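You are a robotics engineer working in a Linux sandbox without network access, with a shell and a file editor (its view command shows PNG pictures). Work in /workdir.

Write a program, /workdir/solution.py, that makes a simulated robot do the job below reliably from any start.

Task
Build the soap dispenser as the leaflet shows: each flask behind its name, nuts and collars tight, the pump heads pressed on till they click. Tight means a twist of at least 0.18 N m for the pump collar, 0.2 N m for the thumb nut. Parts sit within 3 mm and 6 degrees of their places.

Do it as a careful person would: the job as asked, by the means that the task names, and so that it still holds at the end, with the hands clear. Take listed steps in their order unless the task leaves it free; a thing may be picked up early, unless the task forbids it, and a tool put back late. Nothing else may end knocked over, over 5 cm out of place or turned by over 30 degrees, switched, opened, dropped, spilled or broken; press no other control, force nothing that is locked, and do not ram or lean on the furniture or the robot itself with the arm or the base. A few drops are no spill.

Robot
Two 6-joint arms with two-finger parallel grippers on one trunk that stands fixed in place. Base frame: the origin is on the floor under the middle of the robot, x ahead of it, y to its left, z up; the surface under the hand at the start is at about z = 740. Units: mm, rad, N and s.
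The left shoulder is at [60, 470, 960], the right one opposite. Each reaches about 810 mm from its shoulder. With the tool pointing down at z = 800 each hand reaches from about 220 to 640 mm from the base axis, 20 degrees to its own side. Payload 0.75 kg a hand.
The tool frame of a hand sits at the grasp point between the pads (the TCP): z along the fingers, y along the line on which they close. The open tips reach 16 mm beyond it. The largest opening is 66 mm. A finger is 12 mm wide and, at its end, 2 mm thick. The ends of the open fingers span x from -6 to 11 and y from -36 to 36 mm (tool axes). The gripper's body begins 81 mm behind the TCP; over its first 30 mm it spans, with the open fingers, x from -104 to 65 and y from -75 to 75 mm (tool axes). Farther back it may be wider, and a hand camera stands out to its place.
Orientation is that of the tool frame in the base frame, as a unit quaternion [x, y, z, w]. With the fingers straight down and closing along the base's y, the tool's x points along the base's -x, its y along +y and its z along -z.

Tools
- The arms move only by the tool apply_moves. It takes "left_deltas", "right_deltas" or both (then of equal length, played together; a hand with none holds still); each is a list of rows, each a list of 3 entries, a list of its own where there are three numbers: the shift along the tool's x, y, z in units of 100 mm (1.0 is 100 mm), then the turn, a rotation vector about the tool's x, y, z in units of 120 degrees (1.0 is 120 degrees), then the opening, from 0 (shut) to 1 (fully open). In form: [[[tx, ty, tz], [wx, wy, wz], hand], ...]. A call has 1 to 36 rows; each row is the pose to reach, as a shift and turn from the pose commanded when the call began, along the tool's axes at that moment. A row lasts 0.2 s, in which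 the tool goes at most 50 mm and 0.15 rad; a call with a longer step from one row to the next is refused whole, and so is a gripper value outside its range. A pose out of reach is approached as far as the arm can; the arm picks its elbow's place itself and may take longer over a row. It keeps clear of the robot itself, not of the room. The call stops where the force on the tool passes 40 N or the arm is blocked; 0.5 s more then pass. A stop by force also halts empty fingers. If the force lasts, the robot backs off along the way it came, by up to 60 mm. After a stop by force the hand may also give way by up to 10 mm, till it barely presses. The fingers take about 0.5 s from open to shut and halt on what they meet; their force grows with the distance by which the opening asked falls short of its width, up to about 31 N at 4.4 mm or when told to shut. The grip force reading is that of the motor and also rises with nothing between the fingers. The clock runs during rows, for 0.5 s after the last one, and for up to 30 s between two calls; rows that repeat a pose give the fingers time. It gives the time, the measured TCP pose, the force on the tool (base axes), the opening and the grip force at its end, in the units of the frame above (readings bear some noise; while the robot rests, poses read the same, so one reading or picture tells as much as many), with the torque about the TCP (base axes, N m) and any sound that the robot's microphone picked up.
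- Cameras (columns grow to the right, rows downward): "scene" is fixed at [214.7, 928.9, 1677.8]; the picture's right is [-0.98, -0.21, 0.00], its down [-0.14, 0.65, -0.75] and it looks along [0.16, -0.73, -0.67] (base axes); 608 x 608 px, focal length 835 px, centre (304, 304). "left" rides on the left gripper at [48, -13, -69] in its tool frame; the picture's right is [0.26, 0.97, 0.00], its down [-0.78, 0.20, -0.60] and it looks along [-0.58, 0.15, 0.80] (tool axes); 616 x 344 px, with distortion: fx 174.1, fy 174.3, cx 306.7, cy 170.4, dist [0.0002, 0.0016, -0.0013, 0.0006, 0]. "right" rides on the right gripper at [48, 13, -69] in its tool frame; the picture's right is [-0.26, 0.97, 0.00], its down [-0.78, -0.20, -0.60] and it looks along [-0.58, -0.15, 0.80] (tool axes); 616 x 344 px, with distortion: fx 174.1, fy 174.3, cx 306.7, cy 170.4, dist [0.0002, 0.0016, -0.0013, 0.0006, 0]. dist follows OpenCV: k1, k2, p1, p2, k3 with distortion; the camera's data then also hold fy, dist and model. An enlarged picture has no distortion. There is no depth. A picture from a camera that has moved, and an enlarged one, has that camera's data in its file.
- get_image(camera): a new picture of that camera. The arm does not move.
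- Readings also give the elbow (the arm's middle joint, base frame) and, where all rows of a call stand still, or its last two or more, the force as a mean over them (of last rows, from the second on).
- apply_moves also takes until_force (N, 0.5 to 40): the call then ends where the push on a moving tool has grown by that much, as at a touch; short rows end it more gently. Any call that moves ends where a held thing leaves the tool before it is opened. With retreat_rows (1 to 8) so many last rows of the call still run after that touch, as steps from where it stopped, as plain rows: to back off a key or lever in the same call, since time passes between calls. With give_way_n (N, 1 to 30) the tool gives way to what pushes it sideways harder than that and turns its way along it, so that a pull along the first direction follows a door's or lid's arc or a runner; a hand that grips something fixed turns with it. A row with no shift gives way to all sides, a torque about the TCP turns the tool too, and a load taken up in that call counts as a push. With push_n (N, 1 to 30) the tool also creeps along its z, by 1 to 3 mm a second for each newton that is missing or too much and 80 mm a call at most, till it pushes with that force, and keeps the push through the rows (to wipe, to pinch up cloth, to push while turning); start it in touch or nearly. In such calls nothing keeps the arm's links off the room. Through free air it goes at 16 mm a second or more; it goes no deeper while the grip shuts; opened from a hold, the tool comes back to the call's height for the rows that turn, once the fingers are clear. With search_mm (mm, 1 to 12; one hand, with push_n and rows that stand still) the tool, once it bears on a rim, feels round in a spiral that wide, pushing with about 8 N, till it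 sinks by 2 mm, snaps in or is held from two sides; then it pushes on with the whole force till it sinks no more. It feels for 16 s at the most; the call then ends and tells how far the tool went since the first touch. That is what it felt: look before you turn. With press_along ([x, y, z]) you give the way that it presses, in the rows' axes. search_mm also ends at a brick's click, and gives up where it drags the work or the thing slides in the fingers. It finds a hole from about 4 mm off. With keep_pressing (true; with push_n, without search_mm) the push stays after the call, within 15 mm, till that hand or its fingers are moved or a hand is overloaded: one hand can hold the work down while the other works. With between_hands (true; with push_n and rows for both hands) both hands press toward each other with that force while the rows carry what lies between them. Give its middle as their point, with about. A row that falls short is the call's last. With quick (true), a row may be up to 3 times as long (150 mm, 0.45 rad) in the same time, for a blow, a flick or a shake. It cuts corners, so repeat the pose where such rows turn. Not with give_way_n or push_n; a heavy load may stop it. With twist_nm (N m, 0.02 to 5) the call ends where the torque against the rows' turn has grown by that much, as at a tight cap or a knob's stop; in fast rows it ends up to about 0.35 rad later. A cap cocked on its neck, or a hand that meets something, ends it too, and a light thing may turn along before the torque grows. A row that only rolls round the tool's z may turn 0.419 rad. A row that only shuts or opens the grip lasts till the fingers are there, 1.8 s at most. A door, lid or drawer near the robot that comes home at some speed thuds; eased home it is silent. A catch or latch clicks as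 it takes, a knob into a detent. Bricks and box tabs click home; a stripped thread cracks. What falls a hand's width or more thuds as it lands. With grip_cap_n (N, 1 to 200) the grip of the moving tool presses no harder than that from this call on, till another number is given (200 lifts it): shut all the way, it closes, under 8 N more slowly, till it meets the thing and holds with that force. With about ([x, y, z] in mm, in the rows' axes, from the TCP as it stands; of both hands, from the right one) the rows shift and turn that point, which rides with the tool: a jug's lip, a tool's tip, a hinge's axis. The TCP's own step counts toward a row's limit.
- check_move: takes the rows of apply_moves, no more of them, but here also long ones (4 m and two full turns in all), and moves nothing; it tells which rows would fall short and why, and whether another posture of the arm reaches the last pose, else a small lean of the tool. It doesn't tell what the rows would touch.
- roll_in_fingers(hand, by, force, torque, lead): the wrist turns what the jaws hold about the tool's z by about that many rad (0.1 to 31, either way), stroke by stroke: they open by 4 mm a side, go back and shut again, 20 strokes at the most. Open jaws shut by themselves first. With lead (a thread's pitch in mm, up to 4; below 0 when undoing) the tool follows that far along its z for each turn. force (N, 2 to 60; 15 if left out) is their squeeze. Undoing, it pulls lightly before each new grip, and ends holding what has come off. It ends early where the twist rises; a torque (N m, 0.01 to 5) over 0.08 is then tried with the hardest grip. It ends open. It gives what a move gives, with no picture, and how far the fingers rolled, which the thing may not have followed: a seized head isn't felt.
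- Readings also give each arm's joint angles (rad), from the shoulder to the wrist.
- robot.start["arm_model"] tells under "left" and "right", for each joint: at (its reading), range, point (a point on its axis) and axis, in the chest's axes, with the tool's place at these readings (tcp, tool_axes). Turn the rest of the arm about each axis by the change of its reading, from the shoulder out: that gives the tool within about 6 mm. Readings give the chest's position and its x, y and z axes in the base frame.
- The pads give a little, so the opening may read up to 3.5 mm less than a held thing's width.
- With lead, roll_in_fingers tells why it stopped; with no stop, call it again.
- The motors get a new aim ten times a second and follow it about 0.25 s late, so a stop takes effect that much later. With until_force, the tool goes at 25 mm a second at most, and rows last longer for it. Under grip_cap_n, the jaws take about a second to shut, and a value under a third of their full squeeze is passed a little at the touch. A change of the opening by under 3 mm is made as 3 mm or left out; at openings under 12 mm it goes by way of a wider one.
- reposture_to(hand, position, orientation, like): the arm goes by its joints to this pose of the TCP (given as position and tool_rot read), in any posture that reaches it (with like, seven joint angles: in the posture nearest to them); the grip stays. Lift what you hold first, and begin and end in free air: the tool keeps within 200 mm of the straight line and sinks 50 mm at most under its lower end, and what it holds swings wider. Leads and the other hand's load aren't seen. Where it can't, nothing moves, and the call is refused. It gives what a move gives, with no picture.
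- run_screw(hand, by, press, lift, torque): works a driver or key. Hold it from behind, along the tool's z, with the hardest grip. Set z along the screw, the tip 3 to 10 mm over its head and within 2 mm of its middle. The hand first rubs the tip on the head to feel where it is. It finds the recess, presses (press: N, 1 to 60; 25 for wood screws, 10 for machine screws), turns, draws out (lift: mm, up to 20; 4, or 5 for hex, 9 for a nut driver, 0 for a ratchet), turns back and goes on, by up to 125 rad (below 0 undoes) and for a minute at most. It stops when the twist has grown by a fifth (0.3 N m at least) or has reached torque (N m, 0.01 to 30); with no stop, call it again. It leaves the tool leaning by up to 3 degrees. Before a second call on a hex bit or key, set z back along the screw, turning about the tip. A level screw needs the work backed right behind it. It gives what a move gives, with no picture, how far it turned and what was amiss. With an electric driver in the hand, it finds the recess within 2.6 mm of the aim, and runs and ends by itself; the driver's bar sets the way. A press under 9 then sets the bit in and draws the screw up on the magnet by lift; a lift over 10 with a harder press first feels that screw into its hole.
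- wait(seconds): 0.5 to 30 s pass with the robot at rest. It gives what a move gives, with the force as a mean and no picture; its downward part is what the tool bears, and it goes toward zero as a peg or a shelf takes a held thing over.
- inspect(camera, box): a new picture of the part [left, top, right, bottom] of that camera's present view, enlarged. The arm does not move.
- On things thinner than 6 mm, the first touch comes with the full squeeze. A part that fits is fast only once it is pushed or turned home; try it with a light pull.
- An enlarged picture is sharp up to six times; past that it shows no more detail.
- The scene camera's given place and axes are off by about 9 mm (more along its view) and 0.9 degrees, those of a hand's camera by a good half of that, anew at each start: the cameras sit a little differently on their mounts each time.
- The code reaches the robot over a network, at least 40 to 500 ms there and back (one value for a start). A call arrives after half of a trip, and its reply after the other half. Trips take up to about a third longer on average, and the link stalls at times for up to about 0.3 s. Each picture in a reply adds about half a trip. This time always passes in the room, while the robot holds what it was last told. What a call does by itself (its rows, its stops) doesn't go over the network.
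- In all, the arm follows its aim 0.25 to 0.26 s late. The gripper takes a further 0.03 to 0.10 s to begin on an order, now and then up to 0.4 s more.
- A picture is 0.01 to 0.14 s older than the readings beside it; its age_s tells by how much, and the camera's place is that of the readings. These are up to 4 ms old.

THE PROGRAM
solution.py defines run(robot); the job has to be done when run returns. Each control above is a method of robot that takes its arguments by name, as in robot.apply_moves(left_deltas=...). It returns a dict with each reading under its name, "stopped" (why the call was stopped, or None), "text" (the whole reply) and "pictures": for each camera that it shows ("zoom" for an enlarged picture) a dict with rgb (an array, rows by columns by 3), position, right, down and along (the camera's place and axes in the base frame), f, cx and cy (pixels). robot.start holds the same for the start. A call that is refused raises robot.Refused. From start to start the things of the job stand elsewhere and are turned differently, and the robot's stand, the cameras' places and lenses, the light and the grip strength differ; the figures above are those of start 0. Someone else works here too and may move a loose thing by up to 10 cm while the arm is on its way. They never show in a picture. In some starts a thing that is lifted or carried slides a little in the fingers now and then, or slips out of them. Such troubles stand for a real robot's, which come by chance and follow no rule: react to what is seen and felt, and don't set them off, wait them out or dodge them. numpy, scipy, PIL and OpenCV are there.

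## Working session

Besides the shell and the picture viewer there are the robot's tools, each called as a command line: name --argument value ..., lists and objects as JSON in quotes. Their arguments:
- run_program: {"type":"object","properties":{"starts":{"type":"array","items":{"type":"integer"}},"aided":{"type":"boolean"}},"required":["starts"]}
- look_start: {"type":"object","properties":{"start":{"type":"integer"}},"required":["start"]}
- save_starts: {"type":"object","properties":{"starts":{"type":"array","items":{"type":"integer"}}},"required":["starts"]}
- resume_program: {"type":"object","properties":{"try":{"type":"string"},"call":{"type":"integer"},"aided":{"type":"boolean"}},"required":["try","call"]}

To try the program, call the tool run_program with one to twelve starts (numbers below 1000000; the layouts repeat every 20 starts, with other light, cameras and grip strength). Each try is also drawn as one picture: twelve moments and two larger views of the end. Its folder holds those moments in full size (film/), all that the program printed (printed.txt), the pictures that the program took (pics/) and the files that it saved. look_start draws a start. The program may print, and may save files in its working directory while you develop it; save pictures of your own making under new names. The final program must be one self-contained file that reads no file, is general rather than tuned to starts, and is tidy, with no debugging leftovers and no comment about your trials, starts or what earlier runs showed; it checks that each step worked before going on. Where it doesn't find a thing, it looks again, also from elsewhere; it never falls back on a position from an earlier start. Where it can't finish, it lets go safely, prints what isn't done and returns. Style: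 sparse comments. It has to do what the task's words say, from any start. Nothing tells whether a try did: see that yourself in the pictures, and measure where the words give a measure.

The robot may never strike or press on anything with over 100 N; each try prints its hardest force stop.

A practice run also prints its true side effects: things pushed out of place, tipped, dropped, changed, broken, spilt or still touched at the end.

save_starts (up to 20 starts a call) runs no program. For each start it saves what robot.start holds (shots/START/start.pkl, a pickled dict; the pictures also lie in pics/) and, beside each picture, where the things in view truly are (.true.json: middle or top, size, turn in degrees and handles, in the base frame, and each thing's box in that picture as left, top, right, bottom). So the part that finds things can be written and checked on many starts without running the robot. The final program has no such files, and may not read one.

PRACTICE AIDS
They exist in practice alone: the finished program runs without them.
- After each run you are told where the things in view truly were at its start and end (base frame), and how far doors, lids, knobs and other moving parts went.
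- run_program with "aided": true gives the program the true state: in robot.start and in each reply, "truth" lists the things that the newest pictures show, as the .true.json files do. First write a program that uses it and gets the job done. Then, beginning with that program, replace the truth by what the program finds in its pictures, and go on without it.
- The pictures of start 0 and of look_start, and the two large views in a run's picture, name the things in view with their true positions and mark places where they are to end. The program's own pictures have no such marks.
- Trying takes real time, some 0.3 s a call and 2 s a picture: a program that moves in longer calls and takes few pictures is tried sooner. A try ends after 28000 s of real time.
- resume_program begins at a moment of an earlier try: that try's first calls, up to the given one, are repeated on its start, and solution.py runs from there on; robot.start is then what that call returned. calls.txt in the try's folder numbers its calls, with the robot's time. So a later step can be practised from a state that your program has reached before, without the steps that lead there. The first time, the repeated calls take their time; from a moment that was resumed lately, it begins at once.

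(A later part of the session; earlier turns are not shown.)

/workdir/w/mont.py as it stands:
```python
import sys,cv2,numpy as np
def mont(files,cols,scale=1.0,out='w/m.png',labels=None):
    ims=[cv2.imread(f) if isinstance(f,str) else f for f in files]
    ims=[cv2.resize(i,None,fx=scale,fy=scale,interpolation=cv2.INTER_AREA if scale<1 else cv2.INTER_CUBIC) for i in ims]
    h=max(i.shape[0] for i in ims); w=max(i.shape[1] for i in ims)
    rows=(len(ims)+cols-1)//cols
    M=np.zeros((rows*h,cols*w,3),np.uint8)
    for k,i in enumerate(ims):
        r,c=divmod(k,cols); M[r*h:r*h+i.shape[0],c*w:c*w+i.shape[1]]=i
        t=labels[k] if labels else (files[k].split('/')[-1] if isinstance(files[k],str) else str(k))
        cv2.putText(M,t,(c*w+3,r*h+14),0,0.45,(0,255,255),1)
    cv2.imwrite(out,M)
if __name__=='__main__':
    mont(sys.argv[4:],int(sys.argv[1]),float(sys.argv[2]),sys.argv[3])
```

```bash
cd /workdir && cat src/70_work.py src/80_job.py src/90_run.py
```

```text
# Handling parts

LEFT_KINDS, RIGHT_KINDS = ('tray', 'flask'), ('nut', 'head', 'collar')
SNUG, TIGHT = 0.15, 0.28


class Worker:
    """The two arms and what they know of the board."""

    def __init__(self, robot):
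        self.scene = Scene()
        self.arms = self.left, self.right = Arm(robot, 'left'), Arm(robot, 'right')
        self.active = None

    def use(self, arm):
        """Clears the other arm out of the way."""
        if self.active is not arm:
            self.park(self.right if arm is self.left else self.left)
            self.active = arm

    def park(self, arm):
        q = arm.chain.inverse(aim((330, -480 * arm.chain.sign, 1050), 0, 0))
        if np.abs(arm.q - q).max() > 0.1:
            self.travel(arm, arm.calibration.hand(q))

    def travel(self, arm, H):
        """Goes up, over everything and down to the hand pose H."""
        relief, start = self.scene.relief(), arm.hand
        skin = hand_skin(max(arm.width, arm.opening))[::3]
        if arm.held:
            skin = np.vstack([skin, apply(arm.load, arm.held.skin)])
        tall = any(thing.kind == 'flask' and not thing.placed and thing is not arm.held for thing in self.scene.things)
        floor = NECK_TOP if tall else 780
        for level in range(780, 1200, 15):
            ends = [raised(T, max(0, level - apply(T, skin)[:, 2].min())) for T in (start, H)]
            over = np.linspace(arm.joints(ends[0]), arm.joints(ends[1]), 25)
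            points = apply(np.array([arm.calibration.hand(q) for q in over]), skin)
            if np.all(points[..., 2] > np.maximum(relief.height(points, 24), floor) + 22):
                break
        up, down = arm.line(start, ends[0]), arm.line(ends[1], H)
        rows = arm.rows(up + [over[-1]] + down, 32)
        arm.play(rows)

    def look(self, arm, points):
        """Pictures of the whole view and of the points, after which the calibration is fresh."""
        views = [arm.picture(), arm.picture(points)]
        self.scene.sight(arm, views)
        return views

    def view_from(self, arm, spot, azimuth, tilt, distance):
        """Turns the camera on a spot; azimuth counts from straight ahead toward the other arm."""
        self.use(arm)
        arm.opening = FULL_WIDTH
        anchor = arm.mount[:3, 3] * (1, 0, 1) + distance * np.array([-0.24, 0, 0.97])
        self.travel(arm, aim(spot, arm.chain.sign * rad(azimuth), rad(tilt), anchor))

    def calibrate(self, arm):
        """Finds the stand, the camera's place on the hand and the joints' offsets."""
        scene, side = self.scene, -arm.chain.sign
        for spot in ((-40, 0, 770), (-80, 60 * side, 770), (0, -30 * side, 790)):
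            self.view_from(arm, spot, 25, 20, 370)
            views = [arm.picture(), arm.picture(grid((-160, 80), (-200, 200), [770]))]
            mount = calibrate_mount(arm, views[0])
            if mount.share > 0.75:
                arm.mount = inv(mount.T)
                seen = scene.locate(arm, views)
                if seen.share > 0.66 and seen.count > 500:
                    scene.take_in(arm, seen)
                    break
        else:
            return False
        for spot, azimuth, tilt, distance in (((-20, 0, 790), 45, 35, 260), ((-20, 60 * side, 790), 5, 35, 260),
                                              ((-130, 0, 760), 20, 8, 310)):
            self.view_from(arm, spot, azimuth, tilt, distance)
            self.look(arm, np.array(spot) + grid((-90, 90), (-120, 120), [0]))
        return True

    def survey(self, arm, spot, azimuth, tilt, wanted):
        """Checks the loose things in view, and searches for the missing ones of the wanted kinds."""
        scene = self.scene
        self.view_from(arm, spot, azimuth, tilt, 310)
        views = self.look(arm, np.array(spot) + grid((-110, 110), (-130, 130), [0]))
        for thing in scene.standing():
            if not thing.placed and scene.visible(arm, views[0], apply(thing.T, thing.core)).all():
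                seen = scene.match_resting(arm, views, thing, thing.T, 2.0)
                if seen.share < 0.7 and seen.count > 0:
                    seen = self.examine(arm, thing, thing.T)
                    if seen.share < 0.55 and seen.count > 0:
                        thing.T, thing.landmark = None, False
        missed = set()
        for thing in scene.things:
            if thing.T is None and thing.kind in wanted and thing.name not in missed:
                for T in scene.candidates(arm, views, thing):
                    seen = self.examine(arm, thing, T)
                    if seen.share > 0.7 and seen.count > 60:
                        thing.T = upright(*seen.T[:2, 3], T[2, 3], yaw_of(seen.T))
                        break
                else:
                    missed.add(thing.name)

    def examine(self, arm, thing, T):
        return self.scene.match_resting(arm, [arm.picture(apply(T, thing.skin))], thing, T)

    def find(self, name):
        """Looks from one place after another until loose things of this name have been seen."""
        wanted = self.scene.loose(name)
        kind = wanted[0].kind
        near = [(arm, (-130, -240 * arm.chain.sign, 760), 10, 8) for arm in self.arms]
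        far = [(arm, (-20, -245 * arm.chain.sign, 790), 10, 18) for arm in self.arms]
        middle = [(arm, (-150, -30 * arm.chain.sign, 760), 25, 10) for arm in self.arms]
        aslant = [(arm, (-60, -280 * arm.chain.sign, 770), 50, 10) for arm in self.arms]
        places = (far + near if kind in ('flask', 'insert') else near + far) + middle + aslant
        known = [thing.T[:2, 3] for thing in wanted if thing.T is not None]
        if known:
            places.sort(key=lambda place: norm(place[1][:2] - np.mean(known, axis=0)))
        else:
            places.sort(key=lambda place: (place[0] is self.left) != (kind in LEFT_KINDS))
        for arm, spot, azimuth, tilt in places:
            self.survey(arm, spot, azimuth, tilt, (LEFT_KINDS if arm is self.left else RIGHT_KINDS) + (kind,))
            found = [thing for thing in wanted if thing.T is not None]
            if found:
                return found
        raise Trouble(f'no {name} was found')

    def reach_for(self, move):
        """Brings the open fingers round the thing."""
        arm, thing, grasps = move.arm, move.thing, GRASPS[move.thing.kind]
        self.use(arm)
        arm.opening = grasps.opening
        over = min(thing.skin[:, 2].max() - apply(move.grasp, Grasps.TIPS)[2] + 6, 25)
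        self.travel(arm, raised(thing.T @ move.grasp, over + 32))
        for close in (False, True):
            views = self.look(arm, apply(thing.T, thing.skin))
            seen = self.scene.match_resting(arm, views, thing, thing.T, 2.0 if close else 3.0)
            if seen.share < 0.6 or seen.count < 40:
                thing.T, thing.landmark = None, False
                raise Trouble(f'the {thing.name} is not where it was')
            thing.T = seen.T if lean_of(thing.T) > 0.03 else upright(*seen.T[:3, 3], yaw_of(seen.T))
            if not close:
                arm.move(arm.line(arm.hand, raised(thing.T @ move.grasp, over)), 10)
        arm.lower(Grasps.TIPS, apply(thing.T @ move.grasp, Grasps.TIPS), 1.0)

    @staticmethod
    def clasp(arm, thing):
        grasps = GRASPS[thing.kind]
        arm.grip(0)
        if not grasps.least < arm.width < grasps.width + 1.5:
            arm.grip(grasps.opening)
            raise Trouble(f'the fingers missed the {thing.name}')

    def take(self, move):
        arm, thing = move.arm, move.thing
        self.reach_for(move)
        miss = inv(arm.hand) @ thing.T @ move.grasp
        self.clasp(arm, thing)
        centred = pose(apply(miss, Grasps.TIPS) * (1, 0, 1), rot_y(rotvec(miss[:3, :3])[1])) @ pose(-Grasps.TIPS)
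        arm.held, arm.load, arm.clicked = thing, centred @ inv(move.grasp), False
        thing.T, thing.landmark = None, False

    def check_load(self, arm):
        """Sees how the thing sits in the fingers, where it may have slid."""
        thing = arm.held
        views = self.look(arm, apply(arm.hand @ arm.load, thing.skin))
        side = np.array([0.3, 0.004]) if thing.kind == 'tray' else np.array([1, 0.02])
        fits = []
        for shift, turn in ((2, 0.05), (6, 0.2)):
            spread = [shift, side[0], shift, side[1], turn, side[1]]
            fits.append(self.scene.match(arm, views, thing, arm.hand @ arm.load, arm.hand @ pose(Grasps.TIPS), spread))
            if fits[0].share > 0.72:
                break
        seen = max(fits, key=lambda seen: seen.share)
        if seen.share < 0.5:
            raise Trouble(f'the {thing.name} has slipped')
        arm.load = inv(arm.hand) @ seen.T

    def hover(self, arm, target):
        """Takes the held thing over the target and lines it up."""
        height = GRASPS[arm.held.kind].clear
        self.travel(arm, raised(target @ inv(arm.load), height + 14))
        self.check_load(arm)
        arm.move(arm.line(arm.hand, raised(target @ inv(arm.load), height)), 8)
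        self.check_load(arm)
        if arm.held.period:
            arm.turn_to(target @ inv(arm.load), Grasps.TIPS, 1.5)

    @staticmethod
    def sink(arm, point, goal, entry, patience):
        """Lowers a point of the hand toward the goal until it goes no further; gives its height."""
        error, idle = apply(arm.hand, point) - goal, 0.0
        for _ in range(40):
            down = np.clip(0.5 * error[2], 2.2, 7) if error[2] < entry - 8 else 2.2
            arm.shift(np.r_[-0.65 * error[:2], -down])
            before, error = error, apply(arm.hand, point) - goal
            idle = idle + down if before[2] - error[2] < 0.2 * down else 0.0
            if idle > (4 if error[2] < 2 else patience) or error[2] < -3:
                break
        return error[2]

    @staticmethod
    def wiggle(arm, point):
        """Slides a blocked thing round in widening loops; tells whether it has dropped."""
        start, out = apply(arm.hand, point), arm.outward()
        across, offset = np.cross(UP, out), np.zeros(3)
        for k, size in enumerate((3, 4, 5, 6, 7, 8, 9.5, 11)):
            angles = np.linspace(0, 3 * np.pi, 13)[1:] + k * np.pi
            loop = np.outer(size * np.cos(angles), across) + np.outer((0.8 + 0.3 * size) * np.sin(angles), out)
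            arm.shift(*(loop - offset))
            offset, moved = loop[-1], apply(arm.hand, point) - start
            if moved[2] < -1.8 or abs(moved @ across) > 4:
                break
        arm.shift(-offset)
        return apply(arm.hand, point)[2] < start[2] - 1.8

    def feel_in(self, arm, target, entry):
        """Lowers the held thing by feel; tells whether it went home."""
        kind, slack = arm.held.kind, GRASPS[arm.held.kind].slack
        lead = apply(inv(arm.load), Grasps.TIPS) * (1, 1, 0) if kind == 'tray' else 70 * UP * (kind == 'insert')
        point, goal = apply(arm.load, lead), apply(target, lead)
        # The tray goes in with its gripped corner well inside the rails and is then drawn against them.
        corner = np.sign(goal - target[:3, 3]) * (1, 1, 0) * (kind == 'tray' and entry > 0)
        arm.lower(point, goal - 1.2 * corner, entry + 3)
        height = self.sink(arm, point, goal - 1.2 * corner, entry, 4)
        for _ in range(4):
            if height < slack or not entry or not self.wiggle(arm, point):
                break
            height = self.sink(arm, point, goal - 1.2 * corner, entry, 11)
        if height < slack and corner.any():
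            for _ in range(5):
                arm.shift(0.55 * (goal + 3 * corner - apply(arm.hand, point)) * (1, 1, 0) - 0.5 * UP)
        return height < slack

    def let_go(self, arm, thing):
        arm.relax()
        arm.grip(GRASPS[thing.kind].opening)
        if arm.held:
            arm.held, thing.T = None, arm.hand @ arm.load
        arm.move(arm.line(arm.hand, raised(arm.hand, 35)), 12)

    def set_down(self, move):
        arm, kind = move.arm, move.thing.kind
        for _ in range(3):
            self.hover(arm, move.target)
            if self.feel_in(arm, move.target, GRASPS[kind].entry if move.direct or kind == 'insert' else 0):
                return True
        return False

    def sits(self, arm, thing, seat):
        """Looks where the thing has come to rest, if need be from a second place; tells whether that is the seat."""
        left = thing.T
        for afar in (False, True):
            if afar:
                self.view_from(arm, apply(seat, thing.middle), 25, 25, 170 + thing.radius)
            views = self.look(arm, np.vstack([apply(T, thing.skin) for T in (seat, left)]))
            seen = self.scene.match_resting(arm, views, thing, seat, 1.5, 1.0)
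            if seen.share < 0.85:
                other = self.scene.match_resting(arm, views, thing, left, 3.0, 3.0, 0.06)
                seen = other if other.share > seen.share + 0.08 else seen
            thing.T = seen.T if seen.share > 0.55 and seen.count > 30 else None
            off = inv(seat) @ seen.T
            if thing.T is not None and np.abs(off[:2, 3]).max() < 2.6 and off[2, 3] < 2.6 and lean_of(off) < 0.04:
                thing.T = upright(*seen.T[:2, 3], seat[2, 3], yaw_of(seen.T))
                return True
        return False

    def back_off(self):
        """After a mishap: finds out whether the hand still holds anything, and lifts it."""
        arm = self.active
        if arm.held:
            arm.grip(0)
            if arm.width < GRASPS[arm.held.kind].least:
                arm.held = None
        if not arm.held:
            arm.grip(min(max(arm.width + 10, arm.opening), FULL_WIDTH))
        arm.move(arm.line(arm.hand, raised(arm.hand, 35)), 12)

    def screw(self, thing, seat, turns):
        """Turns a nut or collar down, stroke by stroke, until it withstands the tightening twist."""
        move, stroke = plan_strokes(self.scene, self.arms, thing, seat)
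        arm, grasps = move.arm, GRASPS[thing.kind]
        if arm is None or not np.isfinite(move.cost):
            raise Trouble(f'no hand can turn the {thing.name}')
        thing.T = pose(thing.T[:3, 3])
        self.reach_for(move)
        turned, snug = 0.0, False
        while turned < 2 * np.pi * turns:
            self.clasp(arm, thing)
            H, axis = thing.T @ move.grasp, thing.T[:3, 3]
            angle, rate_of_turn, limit = (min(stroke, 0.8), 0.05, TIGHT) if snug else (stroke, 0.14, SNUG)
            stopped = not arm.move(arm.arc(raised(H, -3), axis, -angle), turn=rate_of_turn, twist_nm=limit)
            if stopped and snug:
                break
            angle = wrap(azimuth_of(H) - azimuth_of(arm.hand))
            turned, snug = turned + max(angle, 0.3), stopped
            if stopped:
                arm.relax()
            rows = [arm.command] + arm.rows(arm.arc(about(axis, upright(0, 0, 0, -angle)) @ H, axis, angle), turn=0.14)
            arm.play(rows, [grasps.opening] * len(rows))
            seen = self.scene.match_resting(arm, [arm.picture(apply(thing.T, thing.skin))], thing, thing.T, 1.0, 2.0)
            if seen.share > 0.6:
                thing.T = pose(seen.T[:3, 3])
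        self.let_go(arm, thing)
        return turned < 2 * np.pi * turns

    @staticmethod
    def press(arm):
        """Presses the held head straight down, harder and harder until it clicks."""
        rest, push = arm.q + arm.lead(arm.q, np.zeros(6)), arm.strain(arm.load[:3, 3], -UP)
        for force in (8, 14, 19, 23, 27, 31, 35):
            if arm.clicked:
                break
            arm.play([rest + (force - 2) * push, rest + force * push])
        arm.play([rest + part * force * push for part in (0.7, 0.4, 0.1)])
        return arm.clicked


# The job

NUT_START, NUT_SEAT, COLLAR_START, COLLAR_SEAT, HEAD_SEAT = 865.0, 859.1, 872.9, 866.9, 898.6
MIDDLE_FIRST = (1, 0, 2)


class Job(Worker):
    def __init__(self, robot):
        super().__init__(robot)
        self.mishaps = Trouble, robot.Refused
        self.seats = {}

    def persist(self, attempt, tries, failure):
        """Repeats an attempt until it succeeds."""
        troubled = False
        for _ in range(tries):
            try:
                if troubled:
                    self.back_off()
                troubled = False
                if attempt():
                    return
            except self.mishaps as mishap:
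                troubled = True
                print('Trying again:', mishap)
        raise Trouble(failure)

    def put(self, name, seat):
        """Brings a loose part of this name to the seat; a head is pressed on as well."""
        move = None

        def attempt():
            nonlocal move
            if not self.active.held:
                choices = [move.thing] if move and move.thing.T is not None else self.find(name)
                move = min((plan(self.scene, self.arms, thing, seat) for thing in choices), key=lambda m: m.cost)
                if not np.isfinite(move.cost):
                    move = None
                    raise Trouble(f'no hand can take the {name}')
                self.take(move)
            arm, thing = move.arm, move.thing
            home = self.set_down(move)
            fast = thing.kind != 'head' or move.direct and home and self.press(arm)
            self.let_go(arm, thing)
            return self.sits(arm, thing, move.target) and move.direct and fast

        self.persist(attempt, 8, f'the {name} did not go into its place')
        thing = move.thing
        thing.placed, thing.landmark = True, thing.kind in ('flask', 'yoke')
        self.seats[thing] = move.target
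        return thing

    def tighten(self, thing, height, turns):
        seat = upright(*thing.T[:2, 3], height)

        def attempt():
            if thing.T is None:
                thing.T = seat
            tight = self.screw(thing, seat, turns + 2)
            for arm in self.arms:
                arm.calibration.loosen(1.0)
            return self.sits(self.active, thing, seat) and tight

        self.persist(attempt, 4, f'the {thing.name} did not get tight')
        self.seats[thing] = seat

    def point_spout(self, head):
        """Turns a head that does not point over the tray."""
        seat = self.seats[head]

        def attempt():
            if head.T is None:
                head.T = seat
            elif abs(yaw_of(head.T)) < rad(2.5):
                return True
            relief = self.scene.relief([head])
            move = min((plan_move(arm, relief, head, head.T, seat) for arm in self.arms), key=lambda m: m.cost)
            self.reach_for(move)
            arm, aligned = move.arm, about(head.T[:3, 3], upright(0, 0, 0, -yaw_of(head.T))) @ move.arm.hand
            self.clasp(arm, head)
            arm.turn_to(aligned, Grasps.TIPS)
            self.let_go(arm, head)
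            return self.sits(arm, head, seat) and abs(yaw_of(head.T)) < rad(3.5)

        self.persist(attempt, 3, 'a spout does not point over the tray')

    def placed(self, kind):
        """The parts of this kind on the stand, from left to right."""
        return sorted((thing for thing in self.seats if thing.kind == kind), key=lambda thing: -self.seats[thing][1, 3])

    def find_stand(self):
        for arm in (self.right, self.left):
            self.persist(lambda: self.calibrate(arm), 2, f'the {arm.side} camera did not find the stand')

    def set_tray(self):
        self.put('tray', upright(TRAY_X, 0, PLATE_TOP))

    def set_flasks(self):
        for name, y in zip(FLASKS, POCKETS):
            self.put(name, upright(0, y, PLATE_TOP))

    def set_yoke(self):
        x, y = 0.7 * np.mean([flask.T[:2, 3] for flask in self.placed('flask')], axis=0)
        self.put('yoke', upright(x, y, POST_TOP))

    def screw_nuts(self):
        for y in STUDS:
            self.tighten(self.put('nut', upright(0, y, NUT_START)), NUT_SEAT, 6)

    def set_inserts(self):
        for flask in self.placed('flask'):
            self.put('insert', upright(*flask.T[:2, 3], INSERT_SEAT))

    def screw_collars(self):
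        for k in MIDDLE_FIRST:
            necks = self.placed('flask')[k], self.placed('insert')[k]
            x, y = np.mean([thing.T[:2, 3] for thing in necks], axis=0)
            self.tighten(self.put('collar', upright(x, y, COLLAR_START)), COLLAR_SEAT, 3)

    def press_heads(self):
        for k in MIDDLE_FIRST:
            self.point_spout(self.put('head', upright(*self.placed('collar')[k].T[:2, 3], HEAD_SEAT)))

    def clear_hands(self):
        for arm in self.arms:
            self.park(arm)

    def give_up(self):
        """Sets down what the hand still holds and takes both hands away."""
        arm = self.active
        try:
            self.back_off()
            if arm.held:
                thing = arm.held
                relief, grasp = self.scene.relief(), inv(arm.load)[None]
                places = resting_places(self.scene, relief, thing) or [upright(-170, 0, BOARD_TOP)]
                place = min(places, key=lambda T: pose_cost(arm, relief, T @ grasp, arm.width + 10, 20)[0])
                self.travel(arm, raised(place @ inv(arm.load), GRASPS[thing.kind].clear))
                self.feel_in(arm, place, 0)
                self.let_go(arm, thing)
            self.clear_hands()
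        except self.mishaps as mishap:
            print('The hands are not clear:', mishap)

    def steps(self):
        return [('finding the stand', self.find_stand), ('the drip tray', self.set_tray), ('the flasks', self.set_flasks),
                ('the yoke', self.set_yoke), ('the thumb nuts', self.screw_nuts), ('the pump inserts', self.set_inserts),
                ('the collars', self.screw_collars), ('the pump heads', self.press_heads), ('clearing the hands', self.clear_hands)]


def run(robot):
    job = Job(robot)
    steps = job.steps()
    for k, (_, step) in enumerate(steps):
        try:
            step()
        except job.mishaps as mishap:
            print('Giving up:', mishap)
            print('Not done:', ', '.join(name for name, _ in steps[k:]))
            job.give_up()
            return
    print('The soap dispenser is built.')
```

```bash
cd /workdir && cat w/dv.py w/mock.py w/build.py w/ev.sh w/seg.sh w/fe.py
```

```text
# development layer: logging, overlays, checkpoints
import pickle,time,base64,zlib,traceback
np.set_printoptions(precision=1,suppress=True,linewidth=200)
_p=print
DV=dict(n=0,clock=0,k=0,t0=time.time())
def print(*a): _p('[%d %.0fs]'%(DV['n'],DV['clock']),*a,file=open('out.txt','a'),flush=True)
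def T6(T): return untwist(T)*[1,1,1,57.3,57.3,57.3]
def v3(x): return ' '.join('%.1f'%a for a in x)
class Counting:
    def __init__(s,r): s.r=r;s.start=r.start;s.Refused=r.Refused
    def __getattr__(s,name):
        f=getattr(s.r,name)
        def g(**k):
            t0=time.time();rep=f(**k);DV[name]=DV.get(name,0)+time.time()-t0;DV['n']+=1;DV['clock']=rep.get('clock',DV['clock'])
            if 'truth' in rep: DV['truth']=rep['truth']
            t=rep.get('text','')
            if name!='inspect':
                open('calls.log','a').write('#%d %s %s\n%s\n'%(DV['n'],name,{a:(len(b) if 'deltas' in a else b) for a,b in k.items()},t))
            for l in t.split('\n'):
                if 'heard' in l or name!='inspect' and not l.startswith(('clock','left_','right_','chest')) and 'joints allow' not in l and l.strip(): print('   TEXT',l[:150])
            return rep
        return g
def overlay(view,shape,T,others,tag):
    im=(255*(view.rgb[:,:,::-1]/255.)**.7).astype('uint8').copy()
    P,D,n=seen_edges(shape,T,others)
    for u,v in np.round(view.outline(apply(T,P),D@T[:3,:3].T,n,4)[1]).astype(int): im[v,u:u+2]=(0,0,255)
    DV['k']+=1;cv2.imwrite('o%04d_%d_%s.jpg'%(DV['n'],DV['k']%10,tag),im,[1,85])
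_match=Scene.match
def match(self,arm,views,thing,T,frame,spread):
    seen=_match(self,arm,views,thing,T,frame,spread)
    if not DV.get('survey') or len(views)==1:
        print('  match',thing.name,'%.2f/%d'%(seen.share,seen.count),v3(T6(inv(frame)@seen.T@inv(T)@frame)),'@',v3(T[:3,3]))
        overlay(views[-1],thing.shape,inv(arm.camera)@seen.T,self.blockers(arm,thing),thing.kind)
    return seen
Scene.match=match
_sight=Scene.sight;_noise=Scene.noise
def noise(arm,seen): DV['seen']=seen;return _noise(arm,seen)
Scene.noise=staticmethod(noise)
def sight(self,arm,views):
    H=arm.hand;g=_sight(self,arm,views);s=DV['seen']
    print('  sight',arm.side,g,'%.2f/%d'%(s.share,s.count),v3(apply(arm.hand,(0,0,30))-apply(H,(0,0,30))),'|',v3(T6(arm.hand@inv(H))[3:]))
    if not g: overlay(views[0],self.landmarks(),s.T,self.blockers(arm),'bad')
    return g
Scene.sight=sight
def trace(cls,name,before=None,after=None):
    f=getattr(cls,name);static=isinstance(cls.__dict__.get(name),staticmethod)
    def g(*a,**k):
        b=a if static else a[1:]
        if before: print(name,before(*b))
        r=f(*a,**k)
        if after: print(name,'->',r,after(*b))
        return r
    setattr(cls,name,staticmethod(g) if static else g)
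def ft(A): return 'F %s T %s'%(v3(A.reply[A.side+'_ft_force']),A.reply[A.side+'_wrist_torque'])
trace(Worker,'reach_for',lambda m:'%s %s cost %.1f direct %s tilt %.0f az %.0f at %s'%(m.thing.name,m.arm.side,m.cost,m.direct,deg(np.arccos(-m.grasp[2,2])),deg(azimuth_of(m.thing.T@m.grasp)),v3(m.thing.T[:3,3])),
      lambda m:v3(apply(m.arm.hand,Grasps.TIPS)-apply(m.thing.T@m.grasp,Grasps.TIPS)))
trace(Worker,'take',None,lambda m:'width %.1f'%m.arm.width)
trace(Worker,'sits',None,lambda A,th,seat:'%s %s'%(th.name,'lost' if th.T is None else v3(T6(inv(seat)@th.T))))
trace(Worker,'press',None,lambda A:v3(T6(A.hand@A.load))+' '+ft(A))
trace(Worker,'back_off',lambda:'')
trace(Worker,'screw',None,lambda th,*a:th.name)
trace(Job,'put',lambda name,seat:'%s %s ========'%(name,v3(seat[:3,3])))
_survey=Worker.survey
def survey(self,arm,spot,*a):
    print('survey',arm.side,spot);DV['survey']=1
    try: _survey(self,arm,spot,*a)
    finally: DV['survey']=0
Worker.survey=survey
_feel=Worker.feel_in;_shift=Arm.shift;_move=Arm.move
def shift(self,*a):
    _shift(self,*a)
    if DV.get('feel') is not None: DV['tr']+='|'+'w'*(len(a)>1)+v3(apply(self.hand,DV['feel'][1])-DV['feel'][0])
Arm.shift=shift
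def move(self,*a,**k):
    a0=azimuth_of(self.hand);r=_move(self,*a,**k)
    if 'twist_nm' in k: print('  stroke',k['twist_nm'],r,'%.0f'%deg(wrap(a0-azimuth_of(self.hand))),'tips',v3(apply(self.hand,Grasps.TIPS)),ft(self),self.width)
    return r
Arm.move=move
def feel_in(self,arm,target,entry):
    p=apply(inv(arm.load),Grasps.TIPS)*(1,1,0) if arm.held.kind=='tray' else 70*UP*(arm.held.kind=='insert')
    print('  pose err',v3(T6(inv(target)@arm.hand@arm.load)),'az %.0f'%deg(azimuth_of(arm.hand)));DV['feel']=apply(target,p),apply(arm.load,p);DV['tr']='';r=None
    try: r=_feel(self,arm,target,entry);return r
    finally: DV['feel']=None;print('  feel',arm.held.kind,r,DV['tr'],'rot',v3(T6(inv(target)@arm.hand@arm.load)[3:]))
Worker.feel_in=feel_in
def checkpoint(W,tag):
    th=W.scene.things;ix=lambda t:None if t is None else th.index(t)
    st=dict(n=DV['n'],things=[{k:v for k,v in t.__dict__.items() if k in('T','placed','landmark')} for t in th],active=W.active and W.active.side,seats={ix(t):T for t,T in W.seats.items()},tag=tag,
      arms=[dict({k:getattr(A,k) for k in('command','opening','load','size','mount','q','width','clicked')},held=ix(A.held),cal={k:getattr(A.calibration,k) for k in('start','last','state','cov')},lens=(A.lens.f,A.lens.centre)) for A in W.arms])
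    pickle.dump(st,open('ck_%s.pkl'%tag,'wb'));print('CHECKPOINT',tag,DV['n'])
def worker(robot):
    robot=Counting(robot)
    if 'STATE' not in globals(): return Job(robot)
    st=pickle.loads(zlib.decompress(base64.b64decode(STATE)))
    st=min(st,key=lambda s:sum(np.abs(Chain(sd).forward(a['q'])[:3,3]-robot.start[sd+'_position']).max() for sd,a in zip(('left','right'),s['arms'])))
    W=Job.__new__(Job);W.scene=Scene();DV['n']=st['n'];W.arms=[];W.mishaps=Trouble,robot.Refused;DV['tag']=st['tag']
    W.seats={W.scene.things[i]:T for i,T in st['seats'].items()}
    for t,d in zip(W.scene.things,st['things']): t.__dict__.update(d)
    for side,d in zip(('left','right'),st['arms']):
        A=Arm.__new__(Arm);A.robot,A.side,A.chain=robot,side,Chain(side);A.__dict__.update(d)
        A.held=None if d['held'] is None else W.scene.things[d['held']]
        A.calibration=Calibration(A.chain,np.eye(4));A.calibration.__dict__.update(d['cal'])
        A.lens=View.__new__(View);A.lens.f,A.lens.centre=d['lens'];A.reply=robot.start;W.arms.append(A)
    W.left,W.right=W.arms;W.active=st['active'] and getattr(W,st['active']);return W
def steps(W,skip=()):
    S=W.steps();names=[f.__name__ for _,f in S]
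    for _,f in S[names.index(DV['tag'])+1 if 'tag' in DV else 0:]:
        if f.__name__ in skip: continue
        try: f()
        except Trouble as t:
            print('STEP FAILED',f.__name__,t)
            if W.active.held: W.let_go(W.active,W.active.held)
        checkpoint(W,f.__name__)
def main(W): steps(W)
def run(robot):
    try: main(worker(robot))
    except Exception: print(traceback.format_exc())
    print('END real %.0f'%(time.time()-DV['t0']),'moves %.0f pics %.0f'%(DV.get('apply_moves',0),DV.get('inspect',0)))
# offline smoke test of solution.py: perfect kinematic arm, vision stubbed. usage: mock.py layout
import sys,pickle,os,json,time
import numpy as np
lay=int(sys.argv[1]);os.makedirs('/tmp/mock',exist_ok=True);os.chdir('/tmp/mock');os.system('rm -f /tmp/mock/*')
L={};exec(open('/workdir/w/lib.py').read(),L)
exec(compile(open('/workdir/solution.py').read(),'solution.py','exec'))
st=pickle.load(open(f'/workdir/shots/{lay}/start.pkl','rb'));B=L['board0'](L['truth0'](lay));PARTS=L['named0'](lay)
class Mock:
    class Refused(Exception): pass
    def __init__(s):
        s.start=st;s.r=dict(st);s.t=0;s.tw=0;s.floor=None;s.want=20
        s.cmd={k:pose(st[k+'_position'],Rotation.from_quat(st[k+'_tool_rot']).as_matrix()) for k in('left','right')}
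    def inspect(s,camera,box): s.t+=.15;return {'pictures':{'zoom':st['pictures'][camera]},'text':''}
    def apply_moves(s,**k):
        sd='left' if 'left_deltas' in k else 'right';rows=k[sd+'_deltas'];json.dumps(k);assert 1<=len(rows)<=36
        P=[np.eye(4)]+[twist(np.r_[np.array(r[0])*100,np.array(r[1])*rad(120)]) for r in rows]
        for a,b in zip(P,P[1:]):
            d=untwist(inv(a)@b);assert norm(d[:3])<=50 and norm(d[3:])<=.15,d
        assert all(0<=r[2]<=1 for r in rows)
        T=s.cmd[sd]=s.cmd[sd]@P[-1];s.t+=.2*len(rows)+.7;r=s.r=dict(s.r);r['stopped']=None;r['text']='';r['clock']=s.t
        if s.floor: T=raised(T,max(0,s.floor(T)))
        if 'twist_nm' in k:
            s.tw+=1
            if s.tw%8 in(6,7,0): r['stopped']='twist';r['text']='twist'
        if 'push' in os.environ.get('M','')+'push' and getattr(s,'pushing',0): r['text']='heard: snap'
        r[sd+'_position']=list(T[:3,3]);r[sd+'_tool_rot']=list(Rotation.from_matrix(T[:3,:3]).as_quat());r[sd+'_grip_width']=max(66*rows[-1][2],s.want-1.5)
        return r
M=Mock()
def cal(self,arm):
    arm.calibration=Calibration(arm.chain,B);self.view_from(arm,(-40,0,770),25,20,370);return True
Worker.calibrate=cal
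Scene.sight=lambda *a:True
Scene.match=lambda self,arm,views,thing,T,*a,**k:Fit(T,1.0,200,np.eye(6)*1e-4)
def sv(self,arm,spot,az,tilt,wanted):
    self.view_from(arm,spot,az,tilt,310)
    for t in self.scene.things:
        if t.T is None and t.kind in wanted and not any(a.held is t for a in self.arms):
            for i,(n,k,T) in enumerate(PARTS):
                if k==t.kind and (k!='flask' or n==t.name): t.T=T;PARTS.pop(i);break
Worker.survey=sv
_tk=Worker.reach_for
def tk(self,m): M.want=GRASPS[m.thing.kind].width;M.pushing=0;return _tk(self,m)
Worker.reach_for=tk
_sk=Worker.sink
def sk(arm,point,goal,*a,**k):
    M.floor=lambda T:goal[2]-apply(T@HAND_IN_TOOL,point)[2]
    try: return _sk(arm,point,goal,*a,**k)
    finally: M.floor=None;M.cmd[arm.side]=arm.chain.forward(arm.q);arm.command=arm.q.copy()
Worker.sink=staticmethod(sk)
_st=Arm.strain
def stn(self,*a): M.pushing=1;return _st(self,*a)*0
Arm.strain=stn
t0=time.time();run(M);sys.stdout.write('sim %.0f s, cpu %.0f s\n'%(M.t,time.time()-t0))
if os.path.exists('out.txt'): os.system('grep -A25 Traceback out.txt; tail -%s out.txt | cut -c1-200'%(sys.argv[2] if len(sys.argv)>2 else 2))
import glob,sys,base64,zlib,pickle
s=''.join(open(f).read() for f in sorted(glob.glob('/workdir/src/*.py')))
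st=[pickle.load(open(f,'rb')) for f in sys.argv[1:] if f.endswith('.pkl')]
if st: s+='\nSTATE=%r\n'%base64.b64encode(zlib.compress(pickle.dumps(st)));print('calls',[a['n'] for a in st])
for f in sys.argv[1:]:
    if f.endswith('.py'): s+='\n\n'+open(f).read()
compile(s,'s','exec');open('/workdir/solution.py','w').write(s)
#!/bin/bash
# events of a run
for d in runs/$1_start*; do echo "== $d"; grep -E "Trying again|STEP FAILED|Traceback|END|TEXT|sits -> False|feel [a-z]* False|sight [a-z]* False" $d/out.txt | grep -vE "heard: snap|torque grew|stops so far" | cut -c1-${2:-110} | head -${3:-30}; done
#!/bin/bash
# lines of a run's log between two calls
awk -v a=$2 -v b=$3 '{if (match($0,/^\[[0-9]+ /)) {n=substr($0,2,RLENGTH-2)+0; p=1} else p=0; if (p && n>=a && n<=b) print}' runs/$1/out.txt | grep -vE "torque grew|stops so far" | cut -c1-${4:-400}
import glob,re,sys
run,kind=sys.argv[1:3]
for f in sorted(glob.glob('runs/%s_*/out.txt'%run)):
    L=open(f).read().split('\n');side=''
    for i,l in enumerate(L):
        if 'reach_for' in l and 'cost' in l: side=l.split(' cost')[0].split()[-1][0]+l.split('tilt ')[1].split()[0];direct='direct True' in l
        if 'pose err' in l: pe=l.split('pose err')[1].split()
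        if 'feel '+kind in l and direct:
            seg=l.split(' rot')[0].split('|')[1:]
            z=[('w' if s[0]=='w' else '')+'%.0f'%float(s.split()[2]) for s in seg]
            print(f.split('start')[1][:-8],l.split()[0][1:],side,'az',pe[-1],'lean',pe[3],pe[4],l.split()[4][0],' '.join(z[int(sys.argv[3]) if len(sys.argv)>3 else 0:]))
```

```bash
cd /workdir && cp -r src src_018 && grep -h TEXT runs/018_*/out.txt | sed 's/^\[[0-9]* [0-9]*s\] *//' | sed 's/[0-9][0-9.]*/N/g' | sort | uniq -c | sort -rn | head -20; grep -h " sight " runs/018_*/out.txt | awk '{split($6,a,"/"); b=int(a[1]*20)/20; k=$5" "b; c[k]++} END {for (k in c) print k, c[k]}' | sort -k1,1 -k2,2n | tr '\n' ';'; echo; cat w/lib.py | head -50
```

```text
    443 TEXT stops so far: N, the hardest at N N
     68 TEXT stopped in row N (left hand): the torque grew by the amount asked; the commanded pose is now the measured one
     55 TEXT stopped in row N (right hand): the torque grew by the amount asked; the commanded pose is now the measured one
     28 TEXT heard: snap
      6 TEXT right hand out of reach, approached as far as the arm can: row N (row N: joint N at its end (N is at the shoulder); short by N mm and N rad)
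      2 TEXT stopped in row N (right hand): the force on the tool passed its limit at N N (the readings are from after the stop); the commanded pose is now the me
      1 TEXT stopped in row N (right hand): the held thing left the tool; the commanded pose is now the measured one
      1 TEXT stopped in row N (left hand): the held thing left the tool; the commanded pose is now the measured one
      1 TEXT right hand out of reach, approached as far as the arm can: row N (row N: the arm is stretched; short by N mm and N rad)
      1 TEXT right hand out of reach, approached as far as the arm can: row N (row N: the arm can't take that pose from this posture; short by N mm and N rad)
      1 TEXT right hand out of reach, approached as far as the arm can: row N (row N: the arm can't take that pose from this posture; short by N mm and N rad
      1 TEXT heard: thud, thud
      1 TEXT heard: thud
      1 TEXT heard: pop
False 0 8;False 0.1 1;False 0.25 1;False 0.3 1;False 0.35 1;False 0.4 6;False 0.45 3;False 0.5 10;False 0.55 33;False 0.6 17;False 0.65 7;False 0.7 16;False 0.75 11;False 0.8 10;False 0.85 15;False 0.9 26;False 0.95 16;False 1 22;True 0.6 25;True 0.65 150;True 0.7 260;True 0.75 331;True 0.8 340;True 0.85 277;True 0.9 158;True 0.95 40;True 1 8;
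# dev helpers on top of the program's sources
import sys,pickle,time,glob,os,json
sys.path.insert(0,'/workdir/w')
for f in sorted(glob.glob('/workdir/src/*.py')): exec(compile(open(f).read(),f,'exec'))
from mont import mont
np.set_printoptions(precision=2,suppress=True,linewidth=200)
def draw(view,items,others=(),gain=0.7):
    im=(255*(view.rgb[:,:,::-1]/255.)**gain).astype('uint8').copy()
    for k,(s,T) in enumerate(items):
        P,D,n=seen_edges(s,T,[(a,b,-.25) for a,b in items if a is not s or b is not T]+list(others))
        keep,uv,nn=view.outline(apply(T,P),D@T[:3,:3].T,n,4)
        for u,v in np.round(uv).astype(int): im[v,u]=(0,0,255);im[v,u+1]=(0,0,255)
    return im
def truth0(start):
    T={}
    for c in ['scene','left','right']:
        for t in json.load(open(f'/workdir/shots/{start%20}/pics/000_{c}.true.json'))['things']: T[(t['name'],tuple(t['centre']))]=t
    return list(T.values())
KIND={'locking yoke':'yoke','thumb nut':'nut','pump collar':'collar','pump head':'head','pump insert':'insert','drip tray':'tray'}
def board0(tr):
    y=[a for a in tr if a['name']=='locking yoke'][0]
    R=rot_z(rad(y['yaw']+90));return pose(np.array(y['centre'])*[1,1,0]+R@[205.3,0,0],R)
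def parts0(tr,B):
    return [(KIND.get(t['name'],'flask'),inv(B)@upright(t['centre'][0],t['centre'][1],t['foot_top_z'][0],rad(t['yaw']+90))@pose([10.6*(t['name']=='pump head'),0,0])) for t in tr]
def plot(series,title='',size=(300,240),lines=False,lim=None):
    W,H=size;im=np.full((H,W,3),255,np.uint8);X=np.concatenate([s[0] for s in series]);Y=np.concatenate([s[1] for s in series])
    x0,x1,y0,y1=lim or (X.min(),X.max()+1e-9,Y.min(),Y.max()+1e-9)
    px=lambda x,y:(int(8+(x-x0)/(x1-x0)*(W-16)),int(H-16-(y-y0)/(y1-y0)*(H-34)))
    cv2.line(im,px(x0,0),px(x1,0),(200,200,200));cv2.line(im,px(0,y0),px(0,y1),(200,200,200))
    for (x,y),c in zip(series,[(200,0,0),(0,0,220),(0,150,0),(150,0,150),(0,150,200),(0,0,0)]*3):
        P=[px(a,b) for a,b in zip(x,y)]
        for p in P: cv2.circle(im,p,2,c,-1)
        if lines: cv2.polylines(im,[np.array(P)],False,c)
    cv2.putText(im,f'{title} y {y0:.2f}..{y1:.2f}',(20,12),0,.42,(0,0,0));cv2.putText(im,f'x {x0:.2f}..{x1:.2f}',(20,H-3),0,.42,(0,0,0));cv2.rectangle(im,(0,0),(W-1,H-1),(0,0,0));return im
class FakeArm:
    def __init__(s,side):
        s.side=side;s.chain=Chain(side);s.calibration=Calibration(s.chain,pose((520,40,0)));s.held=None
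    hand=Arm.hand;camera=Arm.camera
    def load(s,r): s.q=r['q'];s.width=r['width'];s.mount=r['mount'];V=[View(p) for p in r['pics']];s.whole=V[0];return V
def named0(start):
    tr=truth0(start);B=board0(tr)
    return [(t['name'],k,T) for t,(k,T) in zip(tr,parts0(tr,B))]
def surveys():
    for run in sorted(glob.glob('/workdir/runs/01[23]_*')):
        yield int(run.split('start')[1]),pickle.load(open(run+'/log.pkl','rb'))
```

```bash
cd /workdir && for s in 45 40; do echo == $s; grep -E "stroke|match nut|reach_for ->" runs/018_start$s/out.txt | awk '/stroke/{n++} n>=1 && n<=7' | cut -c1-170; done
```

```text
== 45
[428 413s]   stroke 0.15 True 79 tips -0.2 109.9 870.7 F -13.6 6.2 1.3 T [-0.1, -0.05, 0.12] 24.1
[430 417s]   match nut 0.93/190 -0.4 -0.2 -0.2 -0.0 0.0 0.0 @ 0.5 110.2 865.5
[432 422s]   stroke 0.15 True 80 tips 0.2 109.7 872.2 F -13.2 6.8 2.2 T [0.13, -0.12, 0.15] 24.1
[434 425s]   match nut 0.93/190 0.2 -0.2 -0.3 -0.0 0.1 0.0 @ 0.1 109.9 865.3
[436 429s]   stroke 0.15 True 80 tips 0.4 109.2 872.7 F -15.7 8.0 2.8 T [0.12, -0.12, 0.11] 24.1
[438 433s]   match nut 0.91/186 -0.0 -0.5 -0.7 0.0 0.1 0.0 @ 0.2 109.7 865.1
[440 438s]   stroke 0.15 True 80 tips 0.6 108.6 872.7 F -14.2 7.0 3.4 T [0.03, -0.12, 0.11] 24.1
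[442 441s]   match nut 0.91/187 0.4 0.3 0.3 0.0 0.1 0.0 @ 0.2 109.3 864.4
[444 446s]   stroke 0.15 True 80 tips 0.4 109.3 871.0 F -13.1 5.9 0.7 T [0.04, -0.21, 0.1] 24.1
[446 449s]   match nut 0.91/187 0.1 -0.1 -0.2 0.0 0.0 0.0 @ 0.6 109.6 864.7
[448 453s]   stroke 0.15 True 80 tips 0.6 108.5 871.9 F -12.1 7.6 0.9 T [0.02, -0.21, 0.11] 24.1
[450 457s]   match nut 0.92/188 -0.2 0.3 -0.4 0.0 0.1 -0.0 @ 0.8 109.5 864.5
[452 462s]   stroke 0.15 True 80 tips 0.5 109.9 871.3 F -5.2 2.9 2.6 T [0.06, 0.24, 0.08] 24.8
[454 465s]   match nut 0.92/189 0.4 -0.1 -0.0 -0.0 0.0 -0.0 @ 0.6 109.7 864.1
== 40
[295 349s]   stroke 0.15 True 119 tips -1.5 109.7 869.3 F -12.0 6.8 0.1 T [-0.06, -0.01, 0.13] 24.8
[297 354s]   match nut 0.91/186 -0.2 0.0 -0.4 0.1 -0.0 0.0 @ 0.2 110.0 865.1
[299 360s]   stroke 0.15 True 120 tips 0.2 110.6 871.2 F -11.3 5.8 2.3 T [-0.05, 0.08, 0.14] 24.0
[301 365s]   match nut 0.91/187 -0.5 -0.1 -0.5 0.0 0.0 0.0 @ -0.1 110.1 864.7
[303 372s]   stroke 0.15 True 120 tips -1.8 109.6 871.3 F -10.9 6.8 3.1 T [-0.03, -0.05, 0.16] 24.0
[305 376s]   match nut 0.95/194 0.2 0.0 -0.5 0.0 0.0 -0.0 @ -0.6 110.0 864.1
[307 384s]   stroke 0.15 True 120 tips -1.4 109.6 870.3 F -9.5 6.1 2.5 T [0.04, 0.06, 0.17] 24.0
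[309 388s]   match nut 0.93/191 -0.2 -0.2 -0.4 0.1 0.1 -0.0 @ -0.4 110.0 863.7
[311 394s]   stroke 0.15 True 120 tips 0.3 110.9 869.8 F -10.1 5.9 2.5 T [-0.11, -0.04, 0.14] 24.8
[313 399s]   match nut 0.97/199 0.1 0.0 -0.2 0.1 0.1 -0.0 @ -0.6 109.8 863.3
[315 405s]   stroke 0.15 True 120 tips 0.2 110.7 869.7 F -11.7 6.8 2.1 T [0.0, 0.0, 0.19] 24.8
[317 410s]   match nut 0.92/188 0.1 -0.2 -0.5 0.0 0.0 -0.0 @ -0.5 109.8 863.1
[319 416s]   stroke 0.15 True 120 tips 0.5 110.8 868.9 F -11.0 7.2 2.6 T [0.05, 0.04, 0.12] 24.0
[321 421s]   match nut 0.95/194 -0.1 0.3 -0.3 0.0 0.1 -0.0 @ -0.3 109.6 862.6
```

```bash
cd /workdir && grep -B3 -A3 "TEXT right hand out of reach" runs/018_*/out.txt | grep -v "^runs/018_start[0-9]*/out.txt-\(left\|right\|clock\|chest\)" | cut -c10-190 | head -70
```

```text
start43/out.txt-[1045 1397s] reach_for collar right cost 6.0 direct True tilt 44 az 80 at 2.9 -58.8 872.9
start43/out.txt-[1048 1400s]   sight right True 0.85/396 -0.0 0.5 -1.5 | -0.0 -0.0 -0.8
start43/out.txt-[1048 1400s]   match collar 0.90/162 -1.2 1.2 -1.5 0.0 0.1 0.0 @ 2.9 -58.8 872.9
start43/out.txt:[1049 1401s]    TEXT right hand out of reach, approached as far as the arm can: row 1 (row 1: the arm is stretched; short by 9.0 mm and 0.017 rad)
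start43/out.txt-[1049 1401s] Trying again: the right arm was stopped: clock: 1400.8

start48/out.txt-[662 870s]    TEXT stops so far: 1, the hardest at 40 N
start48/out.txt-[663 870s]    TEXT stops so far: 1, the hardest at 40 N
start48/out.txt-[664 871s]    TEXT stops so far: 1, the hardest at 40 N
start48/out.txt:[665 872s]    TEXT right hand out of reach, approached as far as the arm can: row 1 (row 1: the arm can't take that pose from this posture; short by 14.0 mm and 0.0 
start48/out.txt-[665 872s]    TEXT stops so far: 1, the hardest at 40 N
start48/out.txt-[665 872s]   feel insert None |-0.1 -0.8 104.8|1.7 1.2 104.0|0.1 0.2 93.3|0.4 0.5 87.3|1.1 1.3 80.3|3.6 3.0 80.3|4.7 3.7 80.3|5.2 3.8 80.3|5.3 3.9 80.3|4.6 3.4 80.3|
start48/out.txt-[665 872s] Trying again: the right arm was stopped: clock: 872.1

start48/out.txt-stops so far: 1, the hardest at 40 N
start48/out.txt-[665 872s] back_off 
start48/out.txt-[666 873s]    TEXT stops so far: 1, the hardest at 40 N
start48/out.txt:[667 874s]    TEXT right hand out of reach, approached as far as the arm can: row 1 (row 1: the arm can't take that pose from this posture; short by 8.0 mm and 0.017
start48/out.txt-[667 874s]    TEXT stops so far: 1, the hardest at 40 N
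start48/out.txt-[667 874s] Trying again: the right arm was stopped: clock: 873.8

start48/out.txt-[667 874s] back_off 
start48/out.txt-[668 875s]    TEXT stops so far: 1, the hardest at 40 N
start48/out.txt-[669 876s]    TEXT stops so far: 1, the hardest at 40 N
start48/out.txt:[670 878s]    TEXT right hand out of reach, approached as far as the arm can: row 3 (row 3: joint 6 at its end (1 is at the shoulder); short by 8.0 mm and 0.035 rad)
start48/out.txt-[670 878s]    TEXT stops so far: 1, the hardest at 40 N
start48/out.txt-[670 878s] Trying again: the right arm was stopped: clock: 877.8

start48/out.txt-[670 878s] back_off 
start48/out.txt-[671 879s]    TEXT stops so far: 1, the hardest at 40 N
start48/out.txt-[672 880s]    TEXT stops so far: 1, the hardest at 40 N
start48/out.txt:[673 881s]    TEXT right hand out of reach, approached as far as the arm can: row 2 (row 2: joint 6 at its end (1 is at the shoulder); short by 19.0 mm and 0.035 rad
start48/out.txt-[673 881s]    TEXT stops so far: 1, the hardest at 40 N
start48/out.txt-[673 881s] Trying again: the right arm was stopped: clock: 880.8

start48/out.txt-[673 881s] back_off 
start48/out.txt-[674 882s]    TEXT stops so far: 1, the hardest at 40 N
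start48/out.txt-[675 883s]    TEXT stops so far: 1, the hardest at 40 N
start48/out.txt:[676 884s]    TEXT right hand out of reach, approached as far as the arm can: row 1 (row 1: joint 6 at its end (1 is at the shoulder); short by 17.0 mm and 0.087 rad
start48/out.txt-[676 884s]    TEXT stops so far: 1, the hardest at 40 N
start48/out.txt-[676 884s] Trying again: the right arm was stopped: clock: 883.7

start48/out.txt-[676 884s] back_off 
start48/out.txt-[677 884s]    TEXT stops so far: 1, the hardest at 40 N
start48/out.txt-[678 886s]    TEXT stops so far: 1, the hardest at 40 N
start48/out.txt:[679 887s]    TEXT right hand out of reach, approached as far as the arm can: row 1 (row 1: joint 6 at its end (1 is at the shoulder); short by 26.0 mm and 0.087 rad
start48/out.txt-[679 887s]    TEXT stops so far: 1, the hardest at 40 N
start48/out.txt-[679 887s] Trying again: the right arm was stopped: clock: 886.6

start48/out.txt-stops so far: 1, the hardest at 40 N
start48/out.txt-[679 887s] back_off 
start48/out.txt-[680 887s]    TEXT stops so far: 1, the hardest at 40 N
start48/out.txt:[681 889s]    TEXT right hand out of reach, approached as far as the arm can: row 3 (row 3: joint 6 at its end (1 is at the shoulder); short by 13.0 mm and 0.017 rad
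start48/out.txt-[681 889s]    TEXT stops so far: 1, the hardest at 40 N
start48/out.txt-[681 889s] Trying again: the right arm was stopped: clock: 888.6

start48/out.txt-[682 889s]    TEXT stops so far: 1, the hardest at 40 N
start48/out.txt-[683 890s]    TEXT heard: thud, thud
start48/out.txt-[683 890s]    TEXT stops so far: 1, the hardest at 40 N
start48/out.txt:[684 891s]    TEXT right hand out of reach, approached as far as the arm can: row 3 (row 3: joint 6 at its end (1 is at the shoulder); short by 12.0 mm and 0.017 rad
start48/out.txt-[684 891s]    TEXT stops so far: 1, the hardest at 40 N
start48/out.txt-[684 891s] Traceback (most recent call last):
start48/out.txt-  File "solution.py", line 1702, in steps
```

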